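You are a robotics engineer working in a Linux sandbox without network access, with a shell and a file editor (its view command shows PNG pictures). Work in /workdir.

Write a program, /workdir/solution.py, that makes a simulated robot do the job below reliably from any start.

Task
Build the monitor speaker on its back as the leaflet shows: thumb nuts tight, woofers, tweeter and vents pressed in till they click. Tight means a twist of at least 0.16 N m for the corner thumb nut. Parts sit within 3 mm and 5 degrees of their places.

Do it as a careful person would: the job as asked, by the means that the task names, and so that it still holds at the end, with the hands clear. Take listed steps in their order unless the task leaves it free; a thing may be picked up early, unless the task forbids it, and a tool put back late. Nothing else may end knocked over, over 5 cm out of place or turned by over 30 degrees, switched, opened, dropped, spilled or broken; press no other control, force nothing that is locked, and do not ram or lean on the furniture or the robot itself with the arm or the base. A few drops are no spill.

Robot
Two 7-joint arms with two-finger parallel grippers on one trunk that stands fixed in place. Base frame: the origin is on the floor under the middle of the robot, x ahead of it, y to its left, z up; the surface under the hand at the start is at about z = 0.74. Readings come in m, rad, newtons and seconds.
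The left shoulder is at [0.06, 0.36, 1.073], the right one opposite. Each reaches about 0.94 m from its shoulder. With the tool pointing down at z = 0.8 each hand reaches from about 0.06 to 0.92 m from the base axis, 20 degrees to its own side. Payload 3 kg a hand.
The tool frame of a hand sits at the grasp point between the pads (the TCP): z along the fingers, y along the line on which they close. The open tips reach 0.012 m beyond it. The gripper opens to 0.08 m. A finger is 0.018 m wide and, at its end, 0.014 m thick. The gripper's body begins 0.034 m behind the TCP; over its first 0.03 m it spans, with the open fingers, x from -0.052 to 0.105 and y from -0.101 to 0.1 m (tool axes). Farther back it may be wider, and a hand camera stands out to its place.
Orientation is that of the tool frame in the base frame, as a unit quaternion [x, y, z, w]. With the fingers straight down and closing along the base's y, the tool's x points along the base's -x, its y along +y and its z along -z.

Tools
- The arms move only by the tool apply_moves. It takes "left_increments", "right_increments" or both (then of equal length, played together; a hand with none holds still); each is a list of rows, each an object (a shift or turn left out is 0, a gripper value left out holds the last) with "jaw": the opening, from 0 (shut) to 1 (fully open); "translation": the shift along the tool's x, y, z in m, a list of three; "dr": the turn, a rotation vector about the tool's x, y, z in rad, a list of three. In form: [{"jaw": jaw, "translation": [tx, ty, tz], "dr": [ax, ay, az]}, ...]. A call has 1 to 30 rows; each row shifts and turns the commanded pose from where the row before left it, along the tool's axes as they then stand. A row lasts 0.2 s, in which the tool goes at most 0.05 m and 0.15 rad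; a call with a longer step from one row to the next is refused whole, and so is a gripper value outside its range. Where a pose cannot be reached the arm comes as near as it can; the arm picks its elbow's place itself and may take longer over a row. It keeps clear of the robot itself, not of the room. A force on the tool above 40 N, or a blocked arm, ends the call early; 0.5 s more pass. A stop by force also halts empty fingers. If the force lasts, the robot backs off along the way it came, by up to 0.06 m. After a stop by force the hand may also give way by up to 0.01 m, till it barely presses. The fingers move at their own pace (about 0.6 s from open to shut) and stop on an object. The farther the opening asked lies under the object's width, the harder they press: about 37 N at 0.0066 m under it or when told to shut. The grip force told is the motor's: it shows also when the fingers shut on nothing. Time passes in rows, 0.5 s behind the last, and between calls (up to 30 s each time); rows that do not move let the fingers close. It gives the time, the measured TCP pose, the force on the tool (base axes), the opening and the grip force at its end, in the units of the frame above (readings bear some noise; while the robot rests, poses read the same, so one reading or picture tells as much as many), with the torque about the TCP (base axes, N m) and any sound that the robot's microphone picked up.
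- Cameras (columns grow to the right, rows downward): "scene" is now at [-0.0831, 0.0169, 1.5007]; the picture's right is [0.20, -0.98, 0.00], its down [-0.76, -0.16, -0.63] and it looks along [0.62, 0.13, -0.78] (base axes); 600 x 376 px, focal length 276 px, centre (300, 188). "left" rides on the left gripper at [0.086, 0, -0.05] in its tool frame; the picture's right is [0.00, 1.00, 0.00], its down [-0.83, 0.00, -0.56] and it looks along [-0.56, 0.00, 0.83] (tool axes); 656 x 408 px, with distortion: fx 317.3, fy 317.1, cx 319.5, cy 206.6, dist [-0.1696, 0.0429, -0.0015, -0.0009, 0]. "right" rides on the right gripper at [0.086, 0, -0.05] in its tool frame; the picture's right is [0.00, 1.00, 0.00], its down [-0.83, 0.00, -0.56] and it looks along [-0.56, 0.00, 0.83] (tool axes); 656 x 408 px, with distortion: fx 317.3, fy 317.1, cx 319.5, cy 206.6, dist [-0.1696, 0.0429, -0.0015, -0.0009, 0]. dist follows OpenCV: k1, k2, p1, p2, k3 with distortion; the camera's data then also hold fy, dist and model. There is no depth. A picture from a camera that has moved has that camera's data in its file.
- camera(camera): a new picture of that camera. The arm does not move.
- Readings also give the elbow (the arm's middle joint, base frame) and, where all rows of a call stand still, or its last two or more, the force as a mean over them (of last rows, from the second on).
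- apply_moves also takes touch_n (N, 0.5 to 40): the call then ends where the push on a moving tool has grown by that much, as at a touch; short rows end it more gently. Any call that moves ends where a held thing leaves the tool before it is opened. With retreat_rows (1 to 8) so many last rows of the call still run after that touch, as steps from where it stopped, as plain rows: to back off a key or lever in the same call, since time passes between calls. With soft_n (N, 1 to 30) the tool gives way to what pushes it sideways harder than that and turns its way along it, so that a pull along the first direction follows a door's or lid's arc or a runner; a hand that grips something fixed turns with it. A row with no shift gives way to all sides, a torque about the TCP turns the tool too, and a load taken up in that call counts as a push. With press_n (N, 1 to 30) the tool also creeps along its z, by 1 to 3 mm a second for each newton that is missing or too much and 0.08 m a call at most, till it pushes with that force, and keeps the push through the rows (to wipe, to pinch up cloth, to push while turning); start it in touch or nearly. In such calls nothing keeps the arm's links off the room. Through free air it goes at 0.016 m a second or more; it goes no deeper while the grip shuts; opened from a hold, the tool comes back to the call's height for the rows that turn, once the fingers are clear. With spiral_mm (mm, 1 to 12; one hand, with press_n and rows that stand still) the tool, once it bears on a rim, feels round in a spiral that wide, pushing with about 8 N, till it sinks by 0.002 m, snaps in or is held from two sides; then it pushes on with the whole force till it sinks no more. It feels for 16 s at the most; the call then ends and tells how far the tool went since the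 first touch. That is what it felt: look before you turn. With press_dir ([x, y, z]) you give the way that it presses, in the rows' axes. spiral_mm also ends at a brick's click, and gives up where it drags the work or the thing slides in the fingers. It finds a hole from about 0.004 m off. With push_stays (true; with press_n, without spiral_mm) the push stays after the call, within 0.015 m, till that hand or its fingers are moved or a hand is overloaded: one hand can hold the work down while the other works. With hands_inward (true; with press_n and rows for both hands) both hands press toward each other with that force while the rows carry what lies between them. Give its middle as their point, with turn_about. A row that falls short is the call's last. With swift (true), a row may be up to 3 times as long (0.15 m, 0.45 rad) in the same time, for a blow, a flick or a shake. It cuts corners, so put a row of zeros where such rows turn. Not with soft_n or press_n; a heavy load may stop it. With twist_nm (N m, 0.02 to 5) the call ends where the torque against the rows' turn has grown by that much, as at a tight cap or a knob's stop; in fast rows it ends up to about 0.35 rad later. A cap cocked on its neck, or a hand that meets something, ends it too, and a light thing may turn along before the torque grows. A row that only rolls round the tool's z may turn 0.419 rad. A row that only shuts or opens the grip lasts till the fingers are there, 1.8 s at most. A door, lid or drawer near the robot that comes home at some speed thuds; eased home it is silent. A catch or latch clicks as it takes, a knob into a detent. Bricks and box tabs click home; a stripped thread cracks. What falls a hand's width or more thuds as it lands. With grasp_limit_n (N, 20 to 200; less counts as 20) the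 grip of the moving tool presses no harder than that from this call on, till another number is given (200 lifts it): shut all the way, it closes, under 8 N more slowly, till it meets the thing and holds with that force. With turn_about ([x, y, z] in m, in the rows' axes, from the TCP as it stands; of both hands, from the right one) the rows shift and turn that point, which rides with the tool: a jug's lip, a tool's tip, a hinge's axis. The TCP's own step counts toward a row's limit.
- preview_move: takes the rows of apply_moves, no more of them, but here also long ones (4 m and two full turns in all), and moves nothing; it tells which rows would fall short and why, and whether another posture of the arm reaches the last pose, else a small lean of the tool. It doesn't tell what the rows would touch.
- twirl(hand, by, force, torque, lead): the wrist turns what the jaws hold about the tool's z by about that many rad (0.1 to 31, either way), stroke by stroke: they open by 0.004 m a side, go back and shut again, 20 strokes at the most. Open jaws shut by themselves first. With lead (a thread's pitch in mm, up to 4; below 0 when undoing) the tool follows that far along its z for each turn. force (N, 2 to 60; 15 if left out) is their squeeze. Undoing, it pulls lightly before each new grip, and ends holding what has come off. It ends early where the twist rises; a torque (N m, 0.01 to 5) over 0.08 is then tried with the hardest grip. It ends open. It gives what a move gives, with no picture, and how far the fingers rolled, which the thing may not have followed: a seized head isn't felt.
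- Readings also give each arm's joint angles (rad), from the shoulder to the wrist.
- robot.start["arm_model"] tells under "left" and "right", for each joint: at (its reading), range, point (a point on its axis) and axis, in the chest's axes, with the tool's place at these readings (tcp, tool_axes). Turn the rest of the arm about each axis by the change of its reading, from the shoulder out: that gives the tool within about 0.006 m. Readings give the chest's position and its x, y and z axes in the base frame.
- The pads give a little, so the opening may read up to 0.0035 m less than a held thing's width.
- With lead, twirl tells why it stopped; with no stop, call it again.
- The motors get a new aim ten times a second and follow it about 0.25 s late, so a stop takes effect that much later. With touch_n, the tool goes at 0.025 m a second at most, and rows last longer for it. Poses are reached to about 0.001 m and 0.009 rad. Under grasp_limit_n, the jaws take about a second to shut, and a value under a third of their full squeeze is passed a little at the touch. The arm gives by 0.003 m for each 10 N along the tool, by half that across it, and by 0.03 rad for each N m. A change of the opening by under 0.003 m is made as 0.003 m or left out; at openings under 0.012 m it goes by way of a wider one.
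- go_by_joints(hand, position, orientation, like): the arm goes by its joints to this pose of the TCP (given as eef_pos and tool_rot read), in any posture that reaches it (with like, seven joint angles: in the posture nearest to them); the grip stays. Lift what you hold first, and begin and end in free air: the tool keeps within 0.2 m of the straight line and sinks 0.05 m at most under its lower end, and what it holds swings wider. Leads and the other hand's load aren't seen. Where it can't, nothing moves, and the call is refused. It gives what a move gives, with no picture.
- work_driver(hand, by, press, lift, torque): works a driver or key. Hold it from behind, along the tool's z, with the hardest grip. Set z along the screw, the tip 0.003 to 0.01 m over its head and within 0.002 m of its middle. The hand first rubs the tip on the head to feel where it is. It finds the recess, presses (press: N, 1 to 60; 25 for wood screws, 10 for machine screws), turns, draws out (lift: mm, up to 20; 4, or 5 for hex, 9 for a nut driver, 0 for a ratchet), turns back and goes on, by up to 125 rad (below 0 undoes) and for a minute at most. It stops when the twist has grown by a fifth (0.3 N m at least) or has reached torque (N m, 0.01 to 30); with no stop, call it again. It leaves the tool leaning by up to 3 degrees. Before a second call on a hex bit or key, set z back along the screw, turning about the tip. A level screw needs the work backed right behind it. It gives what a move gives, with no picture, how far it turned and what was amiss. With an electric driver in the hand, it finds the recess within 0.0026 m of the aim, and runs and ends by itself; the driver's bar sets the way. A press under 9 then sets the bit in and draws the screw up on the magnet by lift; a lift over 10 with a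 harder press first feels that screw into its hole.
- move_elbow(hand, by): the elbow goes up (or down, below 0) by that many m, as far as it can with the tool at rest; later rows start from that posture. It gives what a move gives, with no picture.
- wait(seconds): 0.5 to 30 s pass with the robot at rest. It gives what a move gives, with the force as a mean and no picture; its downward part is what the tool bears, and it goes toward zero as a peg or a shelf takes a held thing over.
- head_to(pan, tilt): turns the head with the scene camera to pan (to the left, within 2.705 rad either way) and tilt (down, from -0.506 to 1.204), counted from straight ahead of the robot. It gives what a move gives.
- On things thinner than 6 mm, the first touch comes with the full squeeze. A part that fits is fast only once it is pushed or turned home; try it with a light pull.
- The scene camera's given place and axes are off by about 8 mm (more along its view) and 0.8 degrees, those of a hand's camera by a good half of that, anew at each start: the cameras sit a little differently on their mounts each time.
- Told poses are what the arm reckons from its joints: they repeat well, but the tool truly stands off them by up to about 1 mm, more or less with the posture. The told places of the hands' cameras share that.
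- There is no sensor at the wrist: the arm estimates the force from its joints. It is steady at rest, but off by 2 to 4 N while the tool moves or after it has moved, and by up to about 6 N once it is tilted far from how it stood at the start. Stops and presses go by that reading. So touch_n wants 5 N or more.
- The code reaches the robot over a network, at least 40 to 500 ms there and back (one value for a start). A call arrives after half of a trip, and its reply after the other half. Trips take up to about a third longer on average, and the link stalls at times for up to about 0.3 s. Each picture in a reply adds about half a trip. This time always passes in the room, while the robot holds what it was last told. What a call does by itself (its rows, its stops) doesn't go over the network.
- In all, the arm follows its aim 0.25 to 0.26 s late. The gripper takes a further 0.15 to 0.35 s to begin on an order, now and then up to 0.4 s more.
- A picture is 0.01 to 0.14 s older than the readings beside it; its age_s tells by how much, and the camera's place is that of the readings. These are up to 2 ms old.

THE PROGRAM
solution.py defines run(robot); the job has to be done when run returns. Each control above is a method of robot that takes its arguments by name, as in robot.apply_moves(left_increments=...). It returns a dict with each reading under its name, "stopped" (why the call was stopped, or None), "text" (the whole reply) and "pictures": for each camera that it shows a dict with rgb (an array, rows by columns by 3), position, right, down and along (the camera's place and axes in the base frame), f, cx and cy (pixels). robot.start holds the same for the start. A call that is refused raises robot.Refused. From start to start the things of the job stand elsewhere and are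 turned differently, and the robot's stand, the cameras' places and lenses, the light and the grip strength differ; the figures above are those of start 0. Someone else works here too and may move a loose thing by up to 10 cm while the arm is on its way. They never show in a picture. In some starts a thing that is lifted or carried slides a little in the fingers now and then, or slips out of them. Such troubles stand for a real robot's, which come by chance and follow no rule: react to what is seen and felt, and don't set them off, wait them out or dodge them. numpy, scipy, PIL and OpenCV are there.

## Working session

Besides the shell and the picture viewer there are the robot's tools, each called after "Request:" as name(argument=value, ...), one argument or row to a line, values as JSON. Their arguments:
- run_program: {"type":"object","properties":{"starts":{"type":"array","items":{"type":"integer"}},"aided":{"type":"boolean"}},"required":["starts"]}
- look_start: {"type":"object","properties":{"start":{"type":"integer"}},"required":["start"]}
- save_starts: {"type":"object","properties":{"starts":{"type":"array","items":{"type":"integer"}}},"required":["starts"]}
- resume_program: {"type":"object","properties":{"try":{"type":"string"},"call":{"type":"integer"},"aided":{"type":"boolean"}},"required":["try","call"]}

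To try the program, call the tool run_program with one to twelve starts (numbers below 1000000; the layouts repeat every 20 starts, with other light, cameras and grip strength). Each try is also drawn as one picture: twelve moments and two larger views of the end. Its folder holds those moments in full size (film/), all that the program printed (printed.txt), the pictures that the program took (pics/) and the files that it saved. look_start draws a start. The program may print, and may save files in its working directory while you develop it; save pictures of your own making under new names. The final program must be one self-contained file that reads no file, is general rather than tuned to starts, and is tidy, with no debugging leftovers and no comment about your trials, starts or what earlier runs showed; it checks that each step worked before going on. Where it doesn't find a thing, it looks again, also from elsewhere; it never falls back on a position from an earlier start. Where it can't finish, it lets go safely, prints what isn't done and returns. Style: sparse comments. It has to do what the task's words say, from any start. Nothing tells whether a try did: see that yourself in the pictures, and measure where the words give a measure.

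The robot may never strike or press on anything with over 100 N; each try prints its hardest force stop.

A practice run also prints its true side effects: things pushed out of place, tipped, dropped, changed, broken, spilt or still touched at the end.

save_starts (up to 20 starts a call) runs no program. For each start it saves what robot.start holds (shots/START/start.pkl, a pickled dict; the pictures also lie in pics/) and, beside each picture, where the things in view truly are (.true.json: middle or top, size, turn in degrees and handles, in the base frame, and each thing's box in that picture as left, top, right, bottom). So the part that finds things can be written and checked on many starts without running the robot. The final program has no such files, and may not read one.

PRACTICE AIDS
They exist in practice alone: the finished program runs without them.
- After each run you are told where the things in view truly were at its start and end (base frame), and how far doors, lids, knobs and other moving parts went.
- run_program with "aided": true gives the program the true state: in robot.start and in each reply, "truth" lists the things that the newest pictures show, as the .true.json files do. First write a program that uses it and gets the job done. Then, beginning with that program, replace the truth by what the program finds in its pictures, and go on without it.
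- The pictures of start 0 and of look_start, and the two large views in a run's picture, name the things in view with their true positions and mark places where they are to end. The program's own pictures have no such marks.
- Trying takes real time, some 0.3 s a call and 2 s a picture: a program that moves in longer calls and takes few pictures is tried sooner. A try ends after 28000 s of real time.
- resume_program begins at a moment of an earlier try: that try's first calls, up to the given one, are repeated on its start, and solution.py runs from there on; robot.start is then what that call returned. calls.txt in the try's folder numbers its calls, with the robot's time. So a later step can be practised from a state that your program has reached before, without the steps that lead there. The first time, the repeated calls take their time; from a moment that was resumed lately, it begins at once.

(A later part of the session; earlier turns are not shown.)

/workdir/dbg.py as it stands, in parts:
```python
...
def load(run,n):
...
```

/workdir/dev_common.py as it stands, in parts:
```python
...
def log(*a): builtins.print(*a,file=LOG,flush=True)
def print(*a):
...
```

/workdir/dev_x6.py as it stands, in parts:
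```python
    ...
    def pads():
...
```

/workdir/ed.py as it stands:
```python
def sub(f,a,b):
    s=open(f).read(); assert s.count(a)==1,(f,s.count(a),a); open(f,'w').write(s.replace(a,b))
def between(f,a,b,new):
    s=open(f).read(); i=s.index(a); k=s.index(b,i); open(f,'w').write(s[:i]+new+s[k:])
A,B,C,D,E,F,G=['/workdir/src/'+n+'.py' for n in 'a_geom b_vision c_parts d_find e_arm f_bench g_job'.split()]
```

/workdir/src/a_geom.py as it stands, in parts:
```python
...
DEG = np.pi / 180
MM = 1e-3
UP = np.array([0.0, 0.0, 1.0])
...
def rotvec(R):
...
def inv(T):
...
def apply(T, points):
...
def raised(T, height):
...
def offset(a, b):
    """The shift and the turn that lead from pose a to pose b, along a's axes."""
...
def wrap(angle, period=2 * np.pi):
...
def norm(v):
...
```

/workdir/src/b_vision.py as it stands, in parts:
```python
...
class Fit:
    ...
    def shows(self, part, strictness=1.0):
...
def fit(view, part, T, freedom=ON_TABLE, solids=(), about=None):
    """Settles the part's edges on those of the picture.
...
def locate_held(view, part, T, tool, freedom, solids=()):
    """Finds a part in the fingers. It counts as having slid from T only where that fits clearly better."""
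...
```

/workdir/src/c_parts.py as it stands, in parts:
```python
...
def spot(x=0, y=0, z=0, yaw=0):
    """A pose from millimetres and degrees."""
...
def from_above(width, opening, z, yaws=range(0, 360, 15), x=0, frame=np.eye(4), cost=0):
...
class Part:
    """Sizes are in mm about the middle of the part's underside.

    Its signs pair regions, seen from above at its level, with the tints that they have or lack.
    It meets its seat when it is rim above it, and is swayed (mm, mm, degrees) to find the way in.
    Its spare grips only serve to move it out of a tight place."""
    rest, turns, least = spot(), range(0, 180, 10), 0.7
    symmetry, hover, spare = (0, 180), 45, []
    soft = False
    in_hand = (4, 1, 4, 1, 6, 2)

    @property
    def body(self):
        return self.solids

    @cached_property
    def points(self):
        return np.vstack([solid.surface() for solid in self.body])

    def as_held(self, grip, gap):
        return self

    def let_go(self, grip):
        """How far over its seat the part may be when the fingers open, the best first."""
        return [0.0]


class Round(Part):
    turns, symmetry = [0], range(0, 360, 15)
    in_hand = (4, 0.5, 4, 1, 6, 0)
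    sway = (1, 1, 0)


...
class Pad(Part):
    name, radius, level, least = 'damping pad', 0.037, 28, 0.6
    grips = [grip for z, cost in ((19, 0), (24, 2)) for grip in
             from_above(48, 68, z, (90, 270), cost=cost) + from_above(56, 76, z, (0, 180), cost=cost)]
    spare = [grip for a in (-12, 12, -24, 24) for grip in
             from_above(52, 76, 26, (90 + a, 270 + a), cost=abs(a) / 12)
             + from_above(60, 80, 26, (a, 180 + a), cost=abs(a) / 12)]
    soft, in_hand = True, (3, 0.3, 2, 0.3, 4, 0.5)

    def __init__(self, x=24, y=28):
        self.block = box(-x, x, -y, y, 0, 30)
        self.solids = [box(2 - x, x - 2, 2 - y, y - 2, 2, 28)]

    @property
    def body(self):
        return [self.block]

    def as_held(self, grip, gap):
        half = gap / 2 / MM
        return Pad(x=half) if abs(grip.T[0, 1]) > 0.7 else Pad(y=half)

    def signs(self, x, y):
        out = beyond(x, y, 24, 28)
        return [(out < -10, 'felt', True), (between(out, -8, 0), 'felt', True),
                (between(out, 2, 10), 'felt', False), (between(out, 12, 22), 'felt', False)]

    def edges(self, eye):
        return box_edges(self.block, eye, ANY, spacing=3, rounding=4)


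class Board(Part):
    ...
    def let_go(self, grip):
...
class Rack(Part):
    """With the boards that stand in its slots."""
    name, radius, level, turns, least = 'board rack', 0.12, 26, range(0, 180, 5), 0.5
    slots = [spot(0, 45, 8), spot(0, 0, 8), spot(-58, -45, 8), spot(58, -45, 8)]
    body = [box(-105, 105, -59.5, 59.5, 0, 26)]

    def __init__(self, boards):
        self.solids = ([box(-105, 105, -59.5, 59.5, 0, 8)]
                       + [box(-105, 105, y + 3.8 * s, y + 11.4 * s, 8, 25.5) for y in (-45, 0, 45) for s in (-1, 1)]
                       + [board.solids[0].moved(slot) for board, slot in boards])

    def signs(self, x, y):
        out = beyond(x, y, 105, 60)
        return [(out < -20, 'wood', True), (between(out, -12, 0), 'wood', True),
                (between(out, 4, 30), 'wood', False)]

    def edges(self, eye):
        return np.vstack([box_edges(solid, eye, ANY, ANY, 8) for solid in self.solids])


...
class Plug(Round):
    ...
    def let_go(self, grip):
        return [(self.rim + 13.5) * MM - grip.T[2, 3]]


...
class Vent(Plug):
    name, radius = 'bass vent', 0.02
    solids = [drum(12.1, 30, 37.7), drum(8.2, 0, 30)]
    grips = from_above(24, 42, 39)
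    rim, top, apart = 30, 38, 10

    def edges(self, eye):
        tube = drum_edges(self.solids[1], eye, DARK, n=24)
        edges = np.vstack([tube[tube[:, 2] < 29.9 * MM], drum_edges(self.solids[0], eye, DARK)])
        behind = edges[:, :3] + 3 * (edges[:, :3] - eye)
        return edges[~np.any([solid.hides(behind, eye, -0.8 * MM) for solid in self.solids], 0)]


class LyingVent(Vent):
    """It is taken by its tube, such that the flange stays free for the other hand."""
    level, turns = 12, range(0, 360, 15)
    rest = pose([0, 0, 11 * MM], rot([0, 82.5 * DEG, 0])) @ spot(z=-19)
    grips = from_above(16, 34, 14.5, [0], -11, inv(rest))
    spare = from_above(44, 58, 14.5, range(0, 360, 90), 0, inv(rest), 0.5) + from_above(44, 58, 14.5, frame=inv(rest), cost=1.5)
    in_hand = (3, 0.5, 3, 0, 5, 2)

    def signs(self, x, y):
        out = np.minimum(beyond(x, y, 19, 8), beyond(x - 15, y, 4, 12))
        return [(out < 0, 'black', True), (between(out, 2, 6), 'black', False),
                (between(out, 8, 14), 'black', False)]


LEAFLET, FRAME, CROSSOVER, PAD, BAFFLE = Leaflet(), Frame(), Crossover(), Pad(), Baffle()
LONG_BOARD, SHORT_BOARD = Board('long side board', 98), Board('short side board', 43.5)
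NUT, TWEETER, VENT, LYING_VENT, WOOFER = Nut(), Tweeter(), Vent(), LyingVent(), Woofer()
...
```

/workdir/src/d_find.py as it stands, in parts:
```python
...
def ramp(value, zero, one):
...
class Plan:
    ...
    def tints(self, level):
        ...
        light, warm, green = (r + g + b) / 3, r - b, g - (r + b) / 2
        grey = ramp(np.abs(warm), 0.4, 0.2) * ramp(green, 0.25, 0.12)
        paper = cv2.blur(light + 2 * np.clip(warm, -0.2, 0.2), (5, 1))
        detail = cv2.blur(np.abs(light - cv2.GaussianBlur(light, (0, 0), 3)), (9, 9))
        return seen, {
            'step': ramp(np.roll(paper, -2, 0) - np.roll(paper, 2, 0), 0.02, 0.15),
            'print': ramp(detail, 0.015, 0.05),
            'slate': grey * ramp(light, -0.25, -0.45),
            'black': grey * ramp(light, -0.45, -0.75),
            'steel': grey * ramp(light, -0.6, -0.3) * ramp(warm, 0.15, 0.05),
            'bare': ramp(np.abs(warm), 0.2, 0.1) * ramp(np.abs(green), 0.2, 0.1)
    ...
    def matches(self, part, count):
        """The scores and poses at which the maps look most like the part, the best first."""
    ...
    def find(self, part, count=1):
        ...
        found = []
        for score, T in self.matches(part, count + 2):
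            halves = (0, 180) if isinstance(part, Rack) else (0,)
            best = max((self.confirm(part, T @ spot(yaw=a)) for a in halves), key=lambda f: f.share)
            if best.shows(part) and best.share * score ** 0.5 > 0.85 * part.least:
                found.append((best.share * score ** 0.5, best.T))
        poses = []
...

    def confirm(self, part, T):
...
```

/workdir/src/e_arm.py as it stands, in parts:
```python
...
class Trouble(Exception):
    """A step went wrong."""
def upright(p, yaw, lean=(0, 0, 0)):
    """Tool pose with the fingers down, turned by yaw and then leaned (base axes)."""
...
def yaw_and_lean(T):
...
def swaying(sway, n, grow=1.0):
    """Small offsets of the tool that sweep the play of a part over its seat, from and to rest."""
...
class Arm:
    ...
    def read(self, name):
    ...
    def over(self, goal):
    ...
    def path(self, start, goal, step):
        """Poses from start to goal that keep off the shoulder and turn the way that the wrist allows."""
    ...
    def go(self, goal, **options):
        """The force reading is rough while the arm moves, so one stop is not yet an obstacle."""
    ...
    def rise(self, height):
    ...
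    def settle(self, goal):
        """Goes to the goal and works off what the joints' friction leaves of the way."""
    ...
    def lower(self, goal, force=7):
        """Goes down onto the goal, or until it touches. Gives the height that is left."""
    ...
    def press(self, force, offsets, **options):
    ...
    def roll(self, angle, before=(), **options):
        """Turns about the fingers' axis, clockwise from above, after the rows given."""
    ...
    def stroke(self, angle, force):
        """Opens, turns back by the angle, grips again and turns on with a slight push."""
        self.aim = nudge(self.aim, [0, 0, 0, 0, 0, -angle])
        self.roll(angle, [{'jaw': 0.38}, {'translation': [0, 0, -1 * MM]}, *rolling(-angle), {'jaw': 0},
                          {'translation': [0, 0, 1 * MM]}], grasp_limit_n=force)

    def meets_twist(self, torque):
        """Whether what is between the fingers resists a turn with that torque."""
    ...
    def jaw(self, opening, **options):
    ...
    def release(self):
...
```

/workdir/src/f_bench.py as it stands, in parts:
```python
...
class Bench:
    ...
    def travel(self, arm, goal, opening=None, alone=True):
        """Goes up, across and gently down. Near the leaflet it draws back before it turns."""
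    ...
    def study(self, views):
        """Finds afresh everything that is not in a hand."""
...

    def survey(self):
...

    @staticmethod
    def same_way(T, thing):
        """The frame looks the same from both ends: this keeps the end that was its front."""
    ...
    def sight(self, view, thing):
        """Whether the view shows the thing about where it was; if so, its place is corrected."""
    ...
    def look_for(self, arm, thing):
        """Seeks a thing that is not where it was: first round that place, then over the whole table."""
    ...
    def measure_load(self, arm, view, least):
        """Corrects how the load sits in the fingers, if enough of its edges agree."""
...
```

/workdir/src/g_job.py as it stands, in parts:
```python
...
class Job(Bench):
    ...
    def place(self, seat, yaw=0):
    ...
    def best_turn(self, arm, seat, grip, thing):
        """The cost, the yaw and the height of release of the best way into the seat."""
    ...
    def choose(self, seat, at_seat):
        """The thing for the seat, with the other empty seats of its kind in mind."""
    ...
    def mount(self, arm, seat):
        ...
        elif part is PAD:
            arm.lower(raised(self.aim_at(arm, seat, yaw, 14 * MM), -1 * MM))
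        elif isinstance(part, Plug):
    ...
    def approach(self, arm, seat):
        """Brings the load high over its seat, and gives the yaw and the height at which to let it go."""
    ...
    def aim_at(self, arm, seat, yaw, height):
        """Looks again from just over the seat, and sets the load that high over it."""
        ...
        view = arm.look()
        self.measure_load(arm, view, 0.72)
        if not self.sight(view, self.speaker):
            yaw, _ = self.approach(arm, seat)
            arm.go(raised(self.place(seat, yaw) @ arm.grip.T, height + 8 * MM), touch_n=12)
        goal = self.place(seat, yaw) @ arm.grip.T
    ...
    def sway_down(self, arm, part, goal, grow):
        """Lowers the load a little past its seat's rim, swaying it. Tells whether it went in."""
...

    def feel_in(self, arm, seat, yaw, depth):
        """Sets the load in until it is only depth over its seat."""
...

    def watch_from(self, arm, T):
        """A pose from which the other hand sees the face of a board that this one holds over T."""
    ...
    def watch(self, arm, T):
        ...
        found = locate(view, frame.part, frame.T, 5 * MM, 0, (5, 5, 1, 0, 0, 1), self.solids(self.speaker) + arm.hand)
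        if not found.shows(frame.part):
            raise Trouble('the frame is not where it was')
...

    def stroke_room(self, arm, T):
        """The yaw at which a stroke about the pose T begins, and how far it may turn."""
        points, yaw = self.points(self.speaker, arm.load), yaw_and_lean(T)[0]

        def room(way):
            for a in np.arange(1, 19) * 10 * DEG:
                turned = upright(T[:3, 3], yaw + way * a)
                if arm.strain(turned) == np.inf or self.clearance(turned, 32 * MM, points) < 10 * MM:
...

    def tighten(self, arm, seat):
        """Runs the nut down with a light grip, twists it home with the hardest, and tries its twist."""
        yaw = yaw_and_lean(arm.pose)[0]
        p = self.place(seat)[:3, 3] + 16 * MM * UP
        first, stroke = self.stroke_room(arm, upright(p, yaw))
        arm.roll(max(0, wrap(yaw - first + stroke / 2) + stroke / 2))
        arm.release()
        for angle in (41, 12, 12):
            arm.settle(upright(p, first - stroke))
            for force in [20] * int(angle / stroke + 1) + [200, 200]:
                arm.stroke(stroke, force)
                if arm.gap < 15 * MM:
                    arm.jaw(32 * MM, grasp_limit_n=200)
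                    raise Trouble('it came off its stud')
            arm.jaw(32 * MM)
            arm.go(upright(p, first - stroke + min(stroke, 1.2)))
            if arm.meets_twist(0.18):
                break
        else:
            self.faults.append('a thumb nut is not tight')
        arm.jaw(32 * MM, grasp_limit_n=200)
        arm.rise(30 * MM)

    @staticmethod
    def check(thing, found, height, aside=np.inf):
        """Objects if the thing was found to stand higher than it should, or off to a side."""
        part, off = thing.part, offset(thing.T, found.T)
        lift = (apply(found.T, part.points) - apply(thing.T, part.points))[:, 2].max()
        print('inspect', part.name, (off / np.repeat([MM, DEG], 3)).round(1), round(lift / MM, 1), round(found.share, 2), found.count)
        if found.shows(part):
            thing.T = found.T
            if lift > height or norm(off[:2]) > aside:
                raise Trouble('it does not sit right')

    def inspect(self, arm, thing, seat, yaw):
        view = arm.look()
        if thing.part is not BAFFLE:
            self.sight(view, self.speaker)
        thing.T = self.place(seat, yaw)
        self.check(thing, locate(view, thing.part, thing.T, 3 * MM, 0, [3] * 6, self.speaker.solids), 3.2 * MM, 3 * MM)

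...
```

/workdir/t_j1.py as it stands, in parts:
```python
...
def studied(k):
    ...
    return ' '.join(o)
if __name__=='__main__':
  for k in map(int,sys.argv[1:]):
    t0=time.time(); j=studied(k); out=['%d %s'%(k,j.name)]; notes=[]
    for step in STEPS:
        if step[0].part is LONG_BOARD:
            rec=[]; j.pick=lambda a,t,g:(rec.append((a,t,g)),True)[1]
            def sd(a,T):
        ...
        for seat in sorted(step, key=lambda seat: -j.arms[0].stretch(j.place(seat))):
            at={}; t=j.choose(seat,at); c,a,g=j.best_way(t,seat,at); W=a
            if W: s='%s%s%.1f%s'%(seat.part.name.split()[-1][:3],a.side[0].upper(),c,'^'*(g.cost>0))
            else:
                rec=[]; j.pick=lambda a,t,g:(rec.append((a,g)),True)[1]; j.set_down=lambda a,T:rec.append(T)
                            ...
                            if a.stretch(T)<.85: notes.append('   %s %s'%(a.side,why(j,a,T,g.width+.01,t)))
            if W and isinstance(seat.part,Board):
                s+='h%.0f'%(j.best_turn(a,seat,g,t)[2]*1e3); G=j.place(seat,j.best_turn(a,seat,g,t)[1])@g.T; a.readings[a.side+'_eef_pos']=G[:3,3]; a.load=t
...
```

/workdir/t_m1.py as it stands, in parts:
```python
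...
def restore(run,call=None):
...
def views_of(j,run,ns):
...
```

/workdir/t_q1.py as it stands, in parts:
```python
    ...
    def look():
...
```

```bash
cd /workdir; python - <<'EOF'
from ed import *
sub(C,"    in_hand = (4, 0.5, 4, 1, 6, 0)\n","    in_hand = (0.15, 0.5, 4, 1, 1.5, 0)\n")
EOF
cat > t_q2.py <<'EOF'
from t_m1 import *
import re
for name,part in (('thumb nut',NUT),('tweeter',TWEETER),('woofer',WOOFER)):
  for f in sorted(glob.glob('runs/024*/log.txt')):
    run=f.split('/')[1]; G=None; out=''
    for l in open(f):
        if l.startswith('-- pick'):
            G=part.grips[0].T
            if out: print(run[-3:],name[:3],out); out=''
        if l.startswith(' held') and name in l:
            v=load(run,l.split()[1]); T=v.tool@inv(G)
            r=locate_held(v,part,T,v.tool,part.in_hand)
            if r.share>.6: G=inv(r.T)@v.tool
            d=inv(v.tool)@r.T@part.grips[0].T; c=(apply(inv(v.tool),r.T[:3,3])-apply(inv(part.grips[0].T),[0,0,0]))*1e3
            out+='(%.1f %.1f %.1f|%.1f %.2f) '%(*c,rotvec(d[:3,:3])[1]/DEG,r.share)
    if out: print(run[-3:],name[:3],out)
EOF
python t_q2.py
```

```text
110 thu (0.0 -0.3 3.1|0.1 0.89) (0.0 0.5 2.7|0.0 0.94) 
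110 thu (0.0 0.1 -0.1|0.1 0.97) (0.0 -0.1 -0.6|0.1 0.97) 
110 thu (-0.1 0.9 -0.6|-0.2 0.92) (0.1 0.8 -1.3|0.3 0.92) 
110 thu (0.2 1.2 -1.4|0.6 0.92) (0.1 1.3 -1.1|0.5 0.92) 
111 thu (0.1 -0.0 -0.9|0.6 0.89) (0.2 0.2 -0.4|1.0 0.97) 
111 thu (0.2 0.7 -0.8|0.7 0.89) (-0.2 0.1 -0.8|-1.0 0.92) 
111 thu (-0.4 0.3 4.3|-1.2 0.97) (-0.3 0.7 4.2|-0.9 0.97) 
111 thu (-0.0 0.6 -2.8|0.0 1.00) (0.0 0.3 -1.5|0.2 0.97) 
112 thu (0.1 -1.2 -0.4|0.5 1.00) (0.1 -0.6 -0.3|0.5 0.97) 
112 thu (0.1 -0.4 -0.1|0.4 0.94) (0.1 -0.2 -0.0|0.2 0.97) 
112 thu (0.0 0.1 2.4|0.1 0.89) (0.0 -0.1 1.0|0.1 0.92) 
112 thu (0.2 -0.8 5.7|0.5 0.94) (0.2 -1.2 5.2|0.4 0.94) (-0.1 -0.9 5.0|-0.4 0.88) (-0.3 -0.9 5.3|-0.9 0.91) 
113 thu (0.0 0.5 -0.6|0.0 0.94) (-0.0 0.1 -0.4|0.0 0.94) 
113 thu (-0.2 0.1 -0.6|-0.5 0.97) (-0.1 -0.3 -0.4|-0.2 0.97) 
113 thu (0.1 0.2 -0.1|0.2 0.97) (0.0 0.3 -0.4|0.2 0.94) 
113 thu (-0.1 0.2 -0.8|-0.3 0.97) (-0.0 0.1 -0.8|-0.2 0.97) 
114 thu (-0.1 -0.3 0.1|-0.3 0.78) (-0.0 -0.3 -0.3|0.0 0.92) 
114 thu (0.1 0.2 -0.2|0.4 0.81) (-0.3 0.1 -0.4|-0.9 0.86) 
114 thu (-0.7 0.7 -1.1|-2.6 0.84) (-0.0 -0.1 -0.9|0.1 0.89) 
114 thu (0.2 0.2 -1.6|0.7 0.86) (0.1 -0.1 -0.3|0.3 0.89) 
116 thu (0.1 0.3 -1.4|0.3 0.94) (0.2 0.0 -1.6|1.0 0.94) 
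116 thu (0.2 -0.1 -0.1|0.8 0.50) 
117 thu (0.1 0.3 -0.0|0.4 0.89) (0.1 0.2 -0.0|0.3 1.00) 
117 thu (0.0 -0.3 -1.0|0.2 0.89) (0.1 0.6 -1.2|0.4 0.92) 
117 thu (0.2 0.3 -0.8|0.7 0.92) (0.1 0.0 -1.0|0.6 0.94) 
117 thu (0.0 -0.1 0.2|0.2 0.83) (0.1 -0.0 3.1|0.4 0.94) 
118 thu (-0.2 0.9 -1.2|-0.7 0.89) (-0.3 0.0 -1.0|-1.0 0.89) 
118 thu (0.1 0.7 -0.9|0.5 0.94) (0.1 0.5 -1.3|0.6 0.97) 
118 thu (0.0 0.2 -1.4|0.1 0.94) (0.1 0.1 -1.1|0.4 0.94) 
118 thu (0.0 -0.5 0.1|0.1 0.97) (-0.0 0.5 -0.7|-0.0 0.97) 
119 thu (0.1 0.2 -0.1|0.3 1.00) (0.2 0.3 -0.9|0.6 0.97) 
119 thu (0.2 1.0 -1.4|0.7 1.00) (0.1 0.9 -0.9|0.4 0.97) 
119 thu (0.1 0.4 -1.2|0.2 0.92) (0.1 -0.3 -1.1|0.3 0.92) 
119 thu (0.1 0.4 -1.2|0.3 0.94) (0.1 0.4 -1.1|0.3 0.94) 
110 twe (-1.0 0.4 -1.0|-2.4 1.00) (-0.8 0.2 -1.5|-2.1 0.93) 
111 twe (-1.1 0.4 1.1|-2.7 0.96) (-0.7 0.2 0.4|-1.9 0.96) 
113 twe (-0.7 0.5 1.4|-1.8 0.96) (-0.8 -0.0 1.1|-2.2 0.96) 
114 twe (-0.6 0.4 -0.9|-1.6 1.00) (-0.9 0.5 0.1|-2.3 1.00) 
117 twe (-1.0 0.4 -0.4|-2.4 1.00) (-0.7 0.1 -0.3|-2.0 0.96) 
118 twe (-0.8 1.3 -0.8|-1.9 0.96) (-1.2 -0.3 -0.1|-3.0 0.89) 
118 twe (-0.8 0.6 -0.3|-1.9 1.00) (-0.9 0.1 -0.1|-2.1 0.93) 
119 twe (-0.9 0.1 -0.5|-2.2 1.00) (-0.7 -0.0 -1.2|-1.9 1.00) 
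111 woo (-0.3 0.5 0.1|-0.5 0.81) (-0.1 0.4 -0.2|-0.2 0.70) 
111 woo (0.5 -0.6 -0.0|0.7 0.68) (1.1 -0.1 0.4|1.2 0.72) 
113 woo (-0.3 -0.1 1.1|-0.8 0.82) (0.2 0.4 1.2|0.2 0.74) 
113 woo (-0.5 0.2 1.6|-1.2 0.82) (0.0 0.3 0.3|-0.6 0.74) 
114 woo (0.0 -0.0 -0.5|0.4 0.72) (-0.3 -0.3 -0.6|0.0 0.78) 
114 woo (0.1 -0.2 0.7|-0.2 0.68) (0.6 0.1 1.5|0.1 0.70) 
117 woo (-0.0 -0.0 -0.5|0.1 0.84) (-0.1 0.4 -0.2|-0.1 0.86) 
117 woo (-0.2 0.1 -0.3|0.1 0.77) (-0.5 0.2 -0.1|-0.1 0.80) 
119 woo (-0.1 1.2 0.8|-0.3 0.72) (-0.7 0.2 0.6|-0.5 0.83) 
119 woo (0.0 0.1 -0.0|0.3 0.64) (-0.1 -0.2 -0.3|0.6 0.69) 
```

```bash
cd /workdir; cat > /tmp/e3.py <<'EOF'
from ed import *
sub(C,"    in_hand = (0.15, 0.5, 4, 1, 1.5, 0)\n","    in_hand = (0.15, 0.5, 4, 0.3, 0.3, 0)\n")
sub(C,"    rim, top, apart = 30, 38, 10\n","    rim, top, apart = 30, 38, 10\n    in_hand = (2, 0.5, 4, 1, 4, 0)\n")
sub(C,"        return [(self.rim + 13.5) * MM - grip.T[2, 3]]","        return [max((self.rim + 13.5) * MM - grip.T[2, 3], 4 * MM)]")
between(G,"    def tighten(self, arm, seat):","    @staticmethod\n    def check(",'''    def tighten(self, arm, seat):
        yaw = yaw_and_lean(arm.pose)[0]
        first, stroke = self.stroke_room(arm, self.place(seat)[:3, 3], yaw)
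        arm.roll(max(0, wrap(yaw - first + stroke / 2) + stroke / 2))
        nut = arm.release()
        for angle in (44, 24, 24, 12):
            tight = self.run_down(arm, seat, angle)
            arm.jaw(32 * MM, grasp_limit_n=200)
            arm.rise(30 * MM)
            if self.nut_height(arm, nut, seat) < 2.5 * MM and tight:
                return
        self.faults.append('a thumb nut is not tight')

    def run_down(self, arm, seat, angle):
        """Turns the nut by the angle with a light grip, then home with the hardest. Tells whether it is tight."""
        p = self.place(seat)[:3, 3] + 16 * MM * UP
        first, stroke = self.stroke_room(arm, self.place(seat)[:3, 3], yaw_and_lean(arm.pose)[0])
        arm.settle(upright(p, first - stroke))
        if not all(arm.stroke(stroke, 20) for _ in range(int(angle / stroke + 1))):
            return False
        # A hard twist may turn the frame; gripped across this spoke, the nut then stays between the pads.
        spoke, middle, spare = np.arctan2(*(p - self.speaker.p)[1::-1]), first - stroke / 2, (stroke - 0.5) / 2
        yaw = middle + np.clip(wrap(spoke - middle, np.pi), -spare, spare)
        arm.jaw(32 * MM)
        arm.settle(upright(p, yaw - 0.25))
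        if not all(arm.stroke(0.5, 200) for _ in range(2)):
            return False
        arm.jaw(32 * MM)
        arm.go(upright(p, yaw + 0.25))
        return arm.meets_twist(0.18)

    def nut_height(self, arm, nut, seat):
        """How far over the baffle the nut stands on its stud."""
        for _ in range(3):
            view = arm.look()
            if self.sight(view, self.speaker):
                fits = [fit(view, NUT, raised(self.place(seat), z), (0.3, 0.3, 2, 0, 0, 0)) for z in (0, 3 * MM, 6 * MM)]
                found = max(fits, key=lambda found: found.count)
                if found.shows(NUT, 0.8):
                    nut.T = found.T
                    return offset(self.place(seat), nut.T)[2]
            else:
                self.look_for(arm, self.speaker)
            self.travel(arm, raised(self.place(seat, self.best_turn(arm, seat, NUT.grips[0], nut)[1]) @ NUT.grips[0].T, 0.04))
        raise Trouble('it came off its stud')

''')
sub(G,'''    def stroke_room(self, arm, T):
        """The yaw at which a stroke about the pose T begins, and how far it may turn."""
        points, yaw = self.points(self.speaker, arm.load), yaw_and_lean(T)[0]
''','''    def stroke_room(self, arm, p, yaw):
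        """The yaw at which a stroke on a nut at p begins, and how far it may turn."""
        points = self.points(self.speaker, *[t for t in self.loose if norm(t.p - p) < 0.02])
''')
sub(G,"upright(T[:3, 3], yaw + way * a)","upright(p + 16 * MM * UP, yaw + way * a)")
sub(E,'''"""Opens, turns back by the angle, grips again and turns on with a slight push."""''','''"""Opens, turns back by the angle, grips and turns on with a slight push. Tells whether it has hold."""''')
sub(E,'''{'translation': [0, 0, 1 * MM]}], grasp_limit_n=force)
''','''{'translation': [0, 0, 1 * MM]}], grasp_limit_n=force)
        return self.gap > 15 * MM
''')
EOF
python /tmp/e3.py; grep -n "tighten" -A22 runs/024_start119/log.txt | sed -n 1,26p | cut -c1-200
```

```text
385:-- tighten right 
386-  #263 504s r x7  [661.4  14.5 853.3] -9.2 [-0.  0.  5.] g21.2 34N 
387-  #264 506s r x1  [661.4  14.5 853.3] -9.1 [-1.  3.  1.] g32.2 0N 
388-  #265 507s r x1 touch=12 [660.2  15.5 847.9] -8.9 [0. 3. 0.] g32.2 0N 
389-  #266 513s r x22 grasp=20 [660.6  15.  849.3] -9.3 [-1. -0.  2.] g21.4 20N 
390-  #267 520s r x22 grasp=20 [661.4  15.3 849.1] -9.2 [2. 2. 2.] g21.4 20N 
391-  #268 527s r x22 grasp=20 [661.   15.3 848.9] -9.2 [3. 2. 0.] g21.4 19N 
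392-  #269 533s r x22 grasp=20 [660.8  15.2 848.9] -9.5 [3. 1. 2.] g21.4 19N 
393-  #270 540s r x22 grasp=20 [660.5  15.4 848.5] -9.1 [1. 2. 1.] g21.4 19N 
394-  #271 546s r x22 grasp=20 [661.3  15.5 848.8] -9.4 [2. 3. 1.] g21.4 19N 
395-  #272 553s r x22 grasp=20 [661.1  15.5 849. ] -9.1 [3. 1. 3.] g21.3 19N 
396-  #273 559s r x22 grasp=20 [660.4  15.5 848.4] -8.8 [ 0.  3. -0.] g21.4 19N 
397-  #274 566s r x22 grasp=20 [660.2  15.6 848.7] -8.8 [0. 3. 1.] g21.3 19N 
398-  #275 572s r x22 grasp=20 [660.3  15.7 848.8] -8.9 [1. 4. 0.] g21.3 19N 
399-  #276 579s r x22 grasp=20 [660.6  15.6 848.9] -8.9 [-1.  3.  1.] g21.3 20N 
400-  #277 587s r x22 grasp=20 [660.   15.6 847.9] -9.1 [1. 2. 0.] g21.3 20N 
401-  #278 595s r x22 grasp=20 [660.4  15.6 849. ] -9.2 [1. 3. 2.] g21.3 20N 
402-  #279 601s r x22 grasp=200 [660.6  15.4 848.1] -8.9 [0. 0. 0.] g21.5 34N 
403-  #280 608s r x22 grasp=200 [660.5  15.5 847.9] -9.1 [-0.  1.  0.] g21.5 34N 
404-  #281 609s r x1  [660.2  16.5 848.2] -9.2 [-0.  3. -1.] g31.5 0N 
405-  #282 611s r x9  [660.4  16.5 848.7] 60.1 [-1.  3. -1.] g31.5 0N 
406-  #283 624s r twirl by=0.6 force=40 torqu=0.18 [660.2  16.2 848.5] 56.8 [ 0.  2. -0.] g33.4 0N fingers rolled: 0.035 | strokes: 2 | stopped: the twist at the wrist rose to the torque asked for
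407-  #284 625s r x1 grasp=200 [660.2  16.2 848.5] 56.8 [ 0.  2. -0.] g33.4 0N 
--
435:-- tighten right 
436-  #303 662s r x7  [562.4  12.1 854. ] -3.4 [-0.  3.  4.] g21.1 34N 
```

```bash
cd /workdir; cat > /tmp/e4.py <<'EOF'
from ed import *
sub(G,'''        raise Trouble('it came off its stud')

''','''        self.loose.remove(nut)
        raise Trouble('it came off its stud')

''')
between(G,"    def feel_in(self, arm, seat, yaw, depth):","    def watch_from(",'''    def push_down(self, arm, part, goal, depth):
        for _ in range(3):
            if arm.lower(raised(arm.aim, depth - arm.aim[2, 3] + goal[2, 3])) < 2.5 * MM:
                return True
            arm.press(6, swaying(part.sway, 12))
            if arm.over(goal) < depth + 2.5 * MM:
                return True
        return False

    def on_stud(self, arm, seat):
        view = arm.look()
        self.measure_load(arm, view, 0.6)
        self.sight(view, self.speaker)
        off = offset(self.place(seat), arm.load.T)
        return norm(off[:2]) < 3.5 * MM and off[2] < (NUT.rim - 1) * MM

    def feel_in(self, arm, seat, yaw, depth):
        """Sets the load in until it is only depth over its seat."""
        part = seat.part
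        for grow in (1, 1.3, 1.7):
            if grow > 1:
                yaw, _ = self.approach(arm, seat)
            goal = self.aim_at(arm, seat, yaw, (part.rim + 4) * MM)
            if self.sway_down(arm, part, goal, grow) and self.push_down(arm, part, goal, depth):
                if part is not NUT or self.on_stud(arm, seat):
                    return
            arm.rise((part.rim + 10) * MM - arm.over(goal))
        raise Trouble('it did not go in')

''')
sub(G,'''        self.measure_load(arm, view, 0.72)
        if not self.sight(view, self.speaker):''','''        self.measure_load(arm, view, 0.72)
        if seat.part is NUT and arm.grip.T[2, 3] > (NUT.top + 7) * MM:
            raise Trouble('it has slid to the fingertips')
        if not self.sight(view, self.speaker):''')
sub(G,"        if not found.shows(frame.part):","        if not found.shows(frame.part, 0.65):")
# pads
between(C,"    grips = [grip for z, cost in ((19, 0)","    soft, in_hand",'''    grips = from_above(48, 68, 19, (90, 270)) + from_above(48, 68, 23, (90, 270), cost=2)
    spare = from_above(56, 76, 19, (0, 180), cost=1) + [
        grip for a in (-12, 12, -24, 24) for grip in
        from_above(52, 76, 24, (90 + a, 270 + a), cost=1 + abs(a) / 12)
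        + from_above(60, 80, 24, (a, 180 + a), cost=2 + abs(a) / 12)]
''')
sub(C,'''    def as_held(self, grip, gap):
        half''','''    def let_go(self, grip):
        return np.arange(0, 16, 5) * MM

    def as_held(self, grip, gap):
        half''')
sub(G,"            arm.lower(raised(self.aim_at(arm, seat, yaw, 14 * MM), -1 * MM))","            arm.lower(raised(self.aim_at(arm, seat, yaw, height + 14 * MM), height - 1 * MM))")
# vent
sub(D,"            'black': grey * ramp(light, -0.45, -0.75),","            'black': cv2.morphologyEx(grey * ramp(light, -0.45, -0.75), cv2.MORPH_CLOSE, np.ones((4, 4))),")
sub(D,'''        for score, T in self.matches(part, count + 2):
            halves = (0, 180) if isinstance(part, Rack) else (0,)
            best = max((self.confirm(part, T @ spot(yaw=a)) for a in halves), key=lambda f: f.share)
''','''        for score, T in self.matches(part, count + (2 if part.radius > 0.1 else 6)):
            best = max((self.confirm(part, T @ inv(part.rest) @ spot(yaw=end) @ part.rest) for end in part.ends),
                       key=lambda f: f.share)
''')
sub(C,"    rest, turns, least = spot(), range(0, 180, 10), 0.7\n","    rest, turns, ends, least = spot(), range(0, 180, 10), (0,), 0.7\n")
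sub(C,"'board rack', 0.12, 26, range(0, 180, 5), 0.5\n","'board rack', 0.12, 26, range(0, 180, 5), 0.5\n    ends = (0, 180)\n")
sub(C,"    level, turns = 12, range(0, 360, 15)\n","    level, turns, ends = 12, range(0, 360, 15), (0, 180)\n")
EOF
python /tmp/e4.py; cat > t_q3.py <<'EOF'
from t_m1 import *
import json,re,time
# study on all survey sets vs stored/true positions
def truths(run):
    for f in ('truth.json','start.true.json'):
        pass
for d in sorted(glob.glob('runs/020*')+glob.glob('runs/024*')):
    run=d.split('/')[1]
    if not os.path.exists(d+'/state'): continue
    j=restore(run); old=list(j.loose); V=views_of(j,run,range(1,9))
    j.speaker=j.rack=j.leaflet=None; j.loose=[]; t=time.time(); j.study(V); out=[]
    for th in j.loose:
        if th.slot is not None: continue
        o=min((o for o in old if o.part is th.part),key=lambda o:norm(o.p-th.p),default=None)
        e=offset(o.T,th.T) if o else np.ones(6)
        if norm(e[:3])>.002 or (th.part is LYING_VENT and norm(e[3:])>.2): out.append('%s %s d%.0f'%(th.part.name,th.p[:2],norm(e[:3])*1e3))
    print(run,len(old),len(j.loose),out,'%.0fs'%(time.time()-t),flush=True)
EOF
python t_q3.py
```

```text
020_start100 17 17 [] 20s
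020_start101 16 17 ['front baffle [0.45 0.13] d4', 'bass vent [ 0.66 -0.25] d102'] 20s
020_start102 17 17 ['tweeter [ 0.48 -0.17] d3'] 20s
020_start104 17 17 ['front baffle [0.39 0.01] d3'] 19s
020_start105 17 17 ['woofer [ 0.87 -0.09] d4', 'crossover board [0.45 0.  ] d6', 'damping pad [0.8  0.34] d7', 'damping pad [0.47 0.39] d2', 'tweeter [0.77 0.22] d9', 'thumb nut [ 0.75 -0.05] d6', 'thumb nut [0.77 0.02] d7'] 18s
020_start106 17 17 [] 18s
020_start107 17 17 [] 19s
020_start108 17 17 [] 20s
020_start109 17 17 [] 20s
024_start110 17 17 [] 19s
024_start111 17 17 [] 17s
024_start112 16 17 ['bass vent [ 0.73 -0.13] d240'] 20s
024_start113 17 17 [] 21s
024_start114 17 17 [] 20s
024_start116 17 17 [] 20s
024_start117 17 17 ['bass vent [ 0.36 -0.14] d3'] 21s
024_start118 16 17 ['bass vent [0.66 0.15] d158'] 20s
024_start119 17 17 [] 21s
```

```bash
cd /workdir; sed -i 's/cv2.MORPH_CLOSE, np.ones((4, 4))/cv2.MORPH_CLOSE, np.ones((5, 5))/' src/d_find.py
python - <<'EOF'
s=open('t_j1.py').read()
i=s.index("if __name__")
body=s[i:].replace("for k in map(int,sys.argv[1:]):","for k in sys.argv[1:]:").replace("j=studied(k); out=['%d %s'%(k,j.name)]","j=restore(k); out=[k]")
body=body.replace("at={}; t=j.choose(seat,at); c,a,g","at={}; t=j.choose(seat,at)\n            if not t: out.append('MISSING'); continue\n            c,a,g")
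body=body.replace("            if W and isinstance(seat.part,Board):","            if W and seat.part is PAD: s+='h%.0f'%(j.best_turn(a,seat,g,t)[2]*1e3)\n            if W and isinstance(seat.part,Board):")
body=body.replace("        if step[0].part is LONG_BOARD:\n","        if step[0].part is LONG_BOARD and os.environ.get('PADS'): break\n        if step[0].part is LONG_BOARD:\n")
open('t_j3.py','w').write("from t_m1 import *\nfrom t_j1 import why\nimport time\n"+body)
EOF
ls -d runs/02[0-4]*/state | cut -d/ -f2 | grep -v "^02[123]" > /tmp/rl; (PADS=1 python t_j3.py $(head -9 /tmp/rl) > /tmp/o1 &  PADS=1 python t_j3.py $(tail -n +10 /tmp/rl) > /tmp/o2; wait); cat /tmp/o1 /tmp/o2
```

```text
020_start100 boaL0.0 padL2.9h0 padL7.6h15 0s
020_start101 boaL1.0 RELAY(damping pad left cl13.7 w52 lean0 [0.41 0.47]->[0.68 0.46]) padL2.9h0 1s
020_start102 boaL0.0 RELAY(damping pad left cl22.6 w60 lean27 [0.6  0.21]->[0.62 0.3 ]) RELAY(damping pad right cl23.7 w56 lean0 [0.34 0.28]->[ 0.54 -0.24]) 1s
020_start104 boaL0.6 RELAY(damping pad left cl14.4 w56 lean0 [0.69 0.25]->[0.68 0.16]) padR3.0h0 1s
020_start105 boaL0.3 padL3.2h0 RELAY(damping pad left cl11.3 w52 lean15 [0.8  0.34]->[0.52 0.46]) 1s
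020_start106 boaR0.0 padL3.4h0 padL5.8h0 0s
020_start107 boaR0.3 padR6.9h0 RELAY(damping pad left cl21.6 w56 lean0 [0.52 0.26]->[0.46 0.2 ]) 1s
020_start108 boaL1.8 RELAY(damping pad left cl17.4 w48 lean15 [0.36 0.43]->[0.66 0.42]) padL5.3h0 1s
020_start109 boaR0.2 padL3.2h0 padL3.5h0 0s
024_start110 boaL0.4 padL2.6h0 padL3.6h0 0s
024_start111 boaR2.0 padL3.5h0 padR3.1h0 0s
024_start112 boaL0.1 padR4.6h0 RELAY(damping pad left cl28.8 w56 lean0 [0.45 0.36]->[ 0.36 -0.3 ]) 1s
024_start113 boaL0.2 padL3.1h0 RELAY(damping pad left cl14.5 w56 lean27 [0.69 0.25]->[ 0.48 -0.08]) 1s
024_start114 boaR1.7 padL2.8h0 padL3.8h0 0s
024_start116 boaR0.2 padL3.6h0 padR2.7h0 0s
024_start117 boaL1.3 RELAY(damping pad left cl15.1 w56 lean0 [0.5  0.43]->[0.42 0.44]) padL3.7h0 1s
024_start118 boaL0.4 padL3.0h0 padL6.8h15 0s
024_start119 boaL0.8 padL3.1h0 padL2.8h0 0s
```

```bash
cd /workdir; python t_s2.py 01 020 024 | cut -c1-150 | awk '{print}' | grep -v "g6[78]\.[0-9] 0N" 
```

```text
017_start56/ z 763.3 g76.1 0N -> g43.5 4N STOP -> g43.2 4N : the  does not sit in the fingers as it should
017_start56/ z 764. g66.4 0N -> g36.2 4N STOP -> g38.6 3N 
018_start47/ z 763. g76.0 0N -> g46.2 1N STOP -> - : the  slipped out of the fingers
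018_start47/ z 764.6 g75.7 0N -> g45.2 3N  -> g45.2 3N : the frame is not where it was
018_start50/ z 767.1 g76.2 0N -> g38.9 2N STOP -> g41.8 2N : the frame is not where it was
020_start100 z 767.9 g42.3 1N -> g34.3 6N  -> g35.0 4N   [ 0.6 -0.4  0.  -0.4  0.1 -0.5] 0.3 1.0 72
020_start100 z 767.9 g50.4 1N -> g34.3 14N STOP -> g40.8 5N   [-0.   0.9  0.  -0.1 -0.1 -0.2] 0.1 1.0 72
020_start101 z 767.6 g50.3 2N -> g34.0 14N STOP -> g40.3 5N   [ 3.   1.6  3.7  0.2 -6.4  0.2] 6.4 1.0 72
020_start101 z 786.1 g50.3 3N -> g39.2 11N  -> g34.0 13N   [ 2.9  0.8  3.7  0.2 -6.2 -0. ] 6.3 1.0 72
020_start101 z 784.9 g50.7 3N -> g40.0 7N  -> - : the  slipped out of the fingers
020_start101 z 778. g52.5 1N -> g41.8 4N STOP -> g41.8 4N 
020_start101 z 768. g42.5 1N -> g34.4 6N  -> g35.2 6N   [-0.4 -0.1  0.8  1.1  0.1 -0.5] 1.4 1.0 72
020_start101 z 768. g42.5 1N -> g34.0 5N  -> g34.8 4N   [ 0.1  0.3  0.8  0.9 -0.1  0. ] 1.2 1.0 72
020_start104 z 767.6 g50.2 2N -> g38.9 6N STOP -> g38.9 6N   [-2.1 -0.2  3.  -0.1  6.4 -0.1] 5.7 1.0 72
020_start104 z 784.3 g50.2 1N -> g39.6 0N STOP -> g76.2 0N : the fingers missed the 
020_start104 z 785. g49.2 1N -> g40.6 6N  -> g40.6 5N   [-0.3  0.6  0.4  0.1 -0.   0.4] 0.4 1.0 72
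020_start104 z 767.6 g42.6 2N -> g34.7 6N  -> g34.7 5N   [-2.3 -0.3  0.7  0.4  0.  -0.1] 0.9 1.0 72
020_start105 z 768.8 g42.1 2N -> g28.9 20N STOP -> g28.6 18N : the  slipped out of the fingers
020_start105 z 767.8 g41.3 2N -> g32.9 6N STOP -> g32.9 7N   [ 0.5 -2.6  2.5 -4.9 -0.  -0.4] 4.9 1.0 72
020_start105 z 788.1 g48.3 2N -> g39.7 6N  -> g39.7 6N 
020_start105 z 768.2 g42.1 2N -> g33.5 6N STOP -> g33.5 6N   [-0.5  2.4  2.4  5.  -0.  -0.3] 4.9 1.0 72
020_start105 z 788.6 g50.5 3N -> g38.1 7N STOP -> g38.1 6N 
020_start105 z 768.3 g42.4 4N -> g34.0 6N  -> g34.0 6N   [0.6 2.4 2.7 5.3 0.1 0.1] 5.3 0.99 71
020_start105 z 787.6 g50.2 2N -> g38.6 8N STOP -> g38.6 6N 
020_start105 z 767.8 g41.8 2N -> g27.8 16N STOP -> g34.6 5N   [-0.3 -0.   0.  -0.5 -0.2 -0.7] 0.3 1.0 72
020_start105 z 773.2 g45.9 1N -> g36.7 4N  -> g37.0 4N 
020_start105 z 769.6 g50.5 2N -> g38.6 6N STOP -> g38.6 7N   [ 0.3 -1.7  2.  -0.2 -3.   0.3] 3.3 0.62 45
020_start105 z 784.9 g50.2 1N -> g38.3 8N STOP -> g38.3 7N   [-2.3  0.6  3.2  0.   6.8  0. ] 6.0 1.0 72
020_start105 z 784.9 g49.1 2N -> g33.5 16N STOP -> g40.5 6N   [-4.   0.9  2.9 -0.   6.5 -0.4] 5.7 1.0 72
020_start105 z 785.3 g48.3 2N -> g39.7 6N  -> g39.7 6N   [-1.6 -0.4  0.1  0.1 -0.8  0.1] 0.5 1.0 72
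020_start106 z 768.6 g43.0 3N -> g35.0 6N  -> g35.0 5N   [-0.5  0.8  0.9  1.  -0.1  0.1] 1.4 1.0 72
020_start106 z 768.7 g43.0 2N -> g35.0 6N  -> g34.7 5N   [ 0.5 -0.4  0.5  1.  -0.3 -0.5] 1.2 1.0 72
020_start107 z 768. g42.1 2N -> g34.0 6N  -> g33.9 6N   [-0.6  3.1  2.7  4.6 -0.  -0. ] 4.9 1.0 72
020_start107 z 783.7 g50.1 1N -> g39.1 6N STOP -> g39.1 7N   [ 0.5 -0.4  0.2  0.2 -0.2  0. ] 0.4 0.99 71
020_start107 z 768.8 g49.6 2N -> g40.2 7N  -> g39.9 6N   [-3.  -0.5  2.7 -0.1  5.6 -0. ] 5.1 1.0 72
020_start107 z 783.9 g50.3 1N -> g39.8 8N  -> g34.9 3N   [ 3.  -1.4  1.7 -0.1  2.4  0.5] 2.8 0.71 51
020_start107 z 784.2 g49.4 2N -> g41.0 5N  -> g39.3 2N   [ 4.5 -1.6  2.9 -0.2 -6.3 -0. ] 5.6 1.0 72
020_start107 z 785.2 g49.6 2N -> g40.5 7N  -> g40.2 5N   [-4.9 -1.1  2.8 -0.3  6.   0.5] 5.4 1.0 72
020_start107 z 785.3 g49.8 1N -> g33.7 14N STOP -> g40.5 6N   [ 4.7 -0.8  2.8 -0.1 -6.5 -0.2] 5.6 1.0 72
020_start107 z 783.9 g49.6 2N -> g40.3 6N  -> g40.0 5N   [ 1.5  0.1  0.2 -0.1 -0.3  0. ] 0.3 1.0 72
020_start108 z 768.6 g42.2 2N -> g33.8 6N STOP -> g33.8 6N   [ 0.1  1.   0.2 -1.   0.2 -0. ] 0.7 1.0 72
020_start108 z 767.8 g41.8 2N -> g28.1 18N STOP -> g34.6 5N   [-0.8 -3.5  1.   1.5 -0.7 -1.8] 2.0 0.54 39
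020_start109 z 767.3 g42.4 2N -> g34.3 6N  -> g34.3 6N   [ 0.6 -0.8  0.2 -0.5 -0.   0.1] 0.5 1.0 72
020_start109 z 768.1 g41.1 2N -> g33.3 7N STOP -> g33.3 6N   [-0.1 -0.8  0.2 -0.3  0.1  0.2] 0.4 1.0 72
024_start112 z 762.9 g75.6 0N -> g43.8 5N STOP -> g43.6 3N   [-2.7  0.   3.4 -0.2  6.7 -0.1] 6.2 0.96 69
024_start112 z 780.4 g76.2 0N -> g36.2 11N STOP -> - : the  slipped out of the fingers
024_start112 z 769.3 g79.9 0N -> g68.0 35N  -> g80.0 0N : the fingers missed the 
024_start112 z 768.8 g80.0 0N -> g47.2 1N STOP -> g47.6 3N 
024_start112 z 759. g69.6 0N -> g36.0 4N  -> g35.9 5N   [ 0.4 -0.1  0.6  0.4 -0.3 -0.2] 0.9 1.0 72
024_start112 z 764.2 g76.0 0N -> g36.1 10N STOP -> - : the  slipped out of the fingers
024_start112 z 764.1 g76.3 0N -> g36.2 11N STOP -> - : the  slipped out of the fingers
024_start112 z 763.5 g76.1 0N -> g36.5 11N STOP -> g43.0 4N   [-0.1 -0.6  0.5 -0.1  0.4  0. ] 0.7 1.0 72
024_start113 z 768.4 g79.6 0N -> g47.6 4N  -> g47.6 3N : the  slipped out of the fingers
024_start113 z 763.5 g76.0 0N -> g35.2 10N STOP -> - : the  slipped out of the fingers
024_start113 z 764. g76.2 0N -> g41.8 4N STOP -> g41.8 4N   [ 1.7  0.1  3.3  0.1 -6.4  0.3] 6.0 1.0 72
024_start113 z 780.4 g75.8 0N -> g42.2 4N STOP -> g42.2 4N   [ 0.5 -0.6  1.2  1.6  4.1 -2.8] 3.6 0.6 43
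024_start113 z 758.2 g38.0 0N -> g21.2 43N  -> g21.2 43N 
024_start113 z 754.8 g58.2 0N -> g37.8 43N  -> g37.8 43N 
024_start117 z 763.7 g75.7 0N -> g43.9 4N  -> g43.7 3N   [-0.6 -0.8  0.4 -0.2  0.5  0.3] 0.7 1.0 72
024_start118 z 764.2 g76.2 0N -> g44.0 3N  -> g44.0 4N   [-1.8  0.2  2.6  1.3  1.1  1.1] 3.7 0.57 41
024_start118 z 758.5 g37.7 0N -> g21.5 29N  -> g21.5 29N 
024_start118 z 755.5 g58.5 0N -> g15.9 29N  -> g15.9 30N 
024_start118 z 777.4 g75.9 0N -> g57.3 29N  -> g57.3 29N 
```

```bash
cd /workdir; grep -h "x1 grasp=200.*stopped" runs/024_start11[23]/log.txt runs/020_start108/log.txt | cut -c1-260; grep -n "damping" -A14 runs/024_start112/log.txt | sed -n 1,12p >/dev/null; grep -n -B3 -A3 "g36.2 11N" runs/024_start112/log.txt | cut -c1-200 | head -24
```

```text
  #65 146s l x1 grasp=200 [450.7 360.1 764.6] -15.2 [-0. -2.  0.] g43.8 5N stops so far: 1, the hardest at 40 N | stopped in row 1 (left hand): the force on the tool passed its limit at 40 N (the readings are from after the stop); the commanded pose is now the
  #87 183s l x1 grasp=200 [611.5 -19.9 781.8] -83.7 [ 0. -0.  2.] g36.2 11N stops so far: 1, the hardest at 40 N | stopped in row 1 (left hand): the held thing left the tool; the commanded pose is now the measured one
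  #117 258s r x1 grasp=200 [610.9  -3.4 773.3] 88.0 [-2. -2.  2.] g47.2 1N stops so far: 1, the hardest at 40 N | stopped in row 1 (right hand): the held thing left the tool; the commanded pose is now the measured one
  #159 336s r x1 grasp=200 [354.3 280.5 764.7] 158.1 [ 0. -1.  3.] g36.1 10N stops so far: 1, the hardest at 40 N | stopped in row 1 (right hand): the held thing left the tool; the commanded pose is now the measured one
  #167 352s r x1 grasp=200 [354.6 280.9 765.2] 158.7 [ 1. -0.  3.] g36.2 11N stops so far: 1, the hardest at 40 N | stopped in row 1 (right hand): the held thing left the tool; the commanded pose is now the measured one
  #177 371s r x1 grasp=200 [354.5 280.3 764.7] 159.1 [1. 0. 2.] g36.5 11N stops so far: 1, the hardest at 40 N | stopped in row 1 (right hand): the held thing left the tool; the commanded pose is now the measured one
  #118 261s r x1 grasp=200 [422.5 -49.5 764.6] 48.6 [-0. -1.  0.] g35.2 10N stopped in row 1 (right hand): the held thing left the tool; the commanded pose is now the measured one
  #129 282s r x1 grasp=200 [422.2 -50.3 764.5] 48.6 [-1.  1.  4.] g41.8 4N stopped in row 1 (right hand): the held thing left the tool; the commanded pose is now the measured one
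  #151 321s r x1 grasp=200 [571.3 157.8 781.4] 91.9 [-1. -1.  2.] g42.2 4N stopped in row 1 (right hand): the held thing left the tool; the commanded pose is now the measured one
  #75 167s r x1 grasp=200 [378.4 328.3 768.5] 136.0 [-0. -1.  0.] g33.8 6N stopped in row 1 (right hand): the held thing left the tool; the commanded pose is now the measured one
  #98 213s l x1 grasp=200 [356.  435.7 767.9] -90.3 [ 0.  0. -0.] g28.1 18N stopped in row 1 (left hand): the held thing left the tool; the commanded pose is now the measured one
119-  #84 178s l x1  [612.  -20.  801.1] -83.7 [ 1.  0. -0.] g76.2 0N stops so far: 1, the hardest at 40 N
120-  #85 179s l x1  [611.3 -20.1 801. ] -83.7 [ 2. -0. -0.] g76.2 0N stops so far: 1, the hardest at 40 N
121-  #86 181s l x5 touch=8 [611.6 -19.9 780.4] -83.7 [ 1. -0.  2.] g76.2 0N stops so far: 1, the hardest at 40 N
122:  #87 183s l x1 grasp=200 [611.5 -19.9 781.8] -83.7 [ 0. -0.  2.] g36.2 11N stops so far: 1, the hardest at 40 N | stopped in row 1 (left hand): the held thing left the tool; the commanded pose is
123-  #88 apply_moves TROUBLE the damping pad slipped out of the fingers [611.2 -20.  811.2] ]|stops so far: 1, the hardest at 40 N
124-PRINT damping pad: the damping pad slipped out of the fingers
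125--- relay damping pad 
--
226-  #164 348s r x1 touch=12 [354.8 280.6 784.7] 158.2 [ 0. -0.  3.] g76.3 0N stops so far: 1, the hardest at 40 N
227-  #165 349s r x1  [355.  280.7 783.6] 158.7 [ 0. -0.  1.] g76.3 0N stops so far: 1, the hardest at 40 N
228-  #166 351s r x5 touch=8 [354.5 281.1 764.1] 158.7 [ 1. -0.  2.] g76.3 0N stops so far: 1, the hardest at 40 N
229:  #167 352s r x1 grasp=200 [354.6 280.9 765.2] 158.7 [ 1. -0.  3.] g36.2 11N stops so far: 1, the hardest at 40 N | stopped in row 1 (right hand): the held thing left the tool; the commanded pose 
230-  #168 apply_moves TROUBLE the damping pad slipped out of the fingers [354.7 280.6 795.2] ]|stops so far: 1, the hardest at 40 N
231-PRINT damping pad: the damping pad slipped out of the fingers
232--- pick right damping pad 
```

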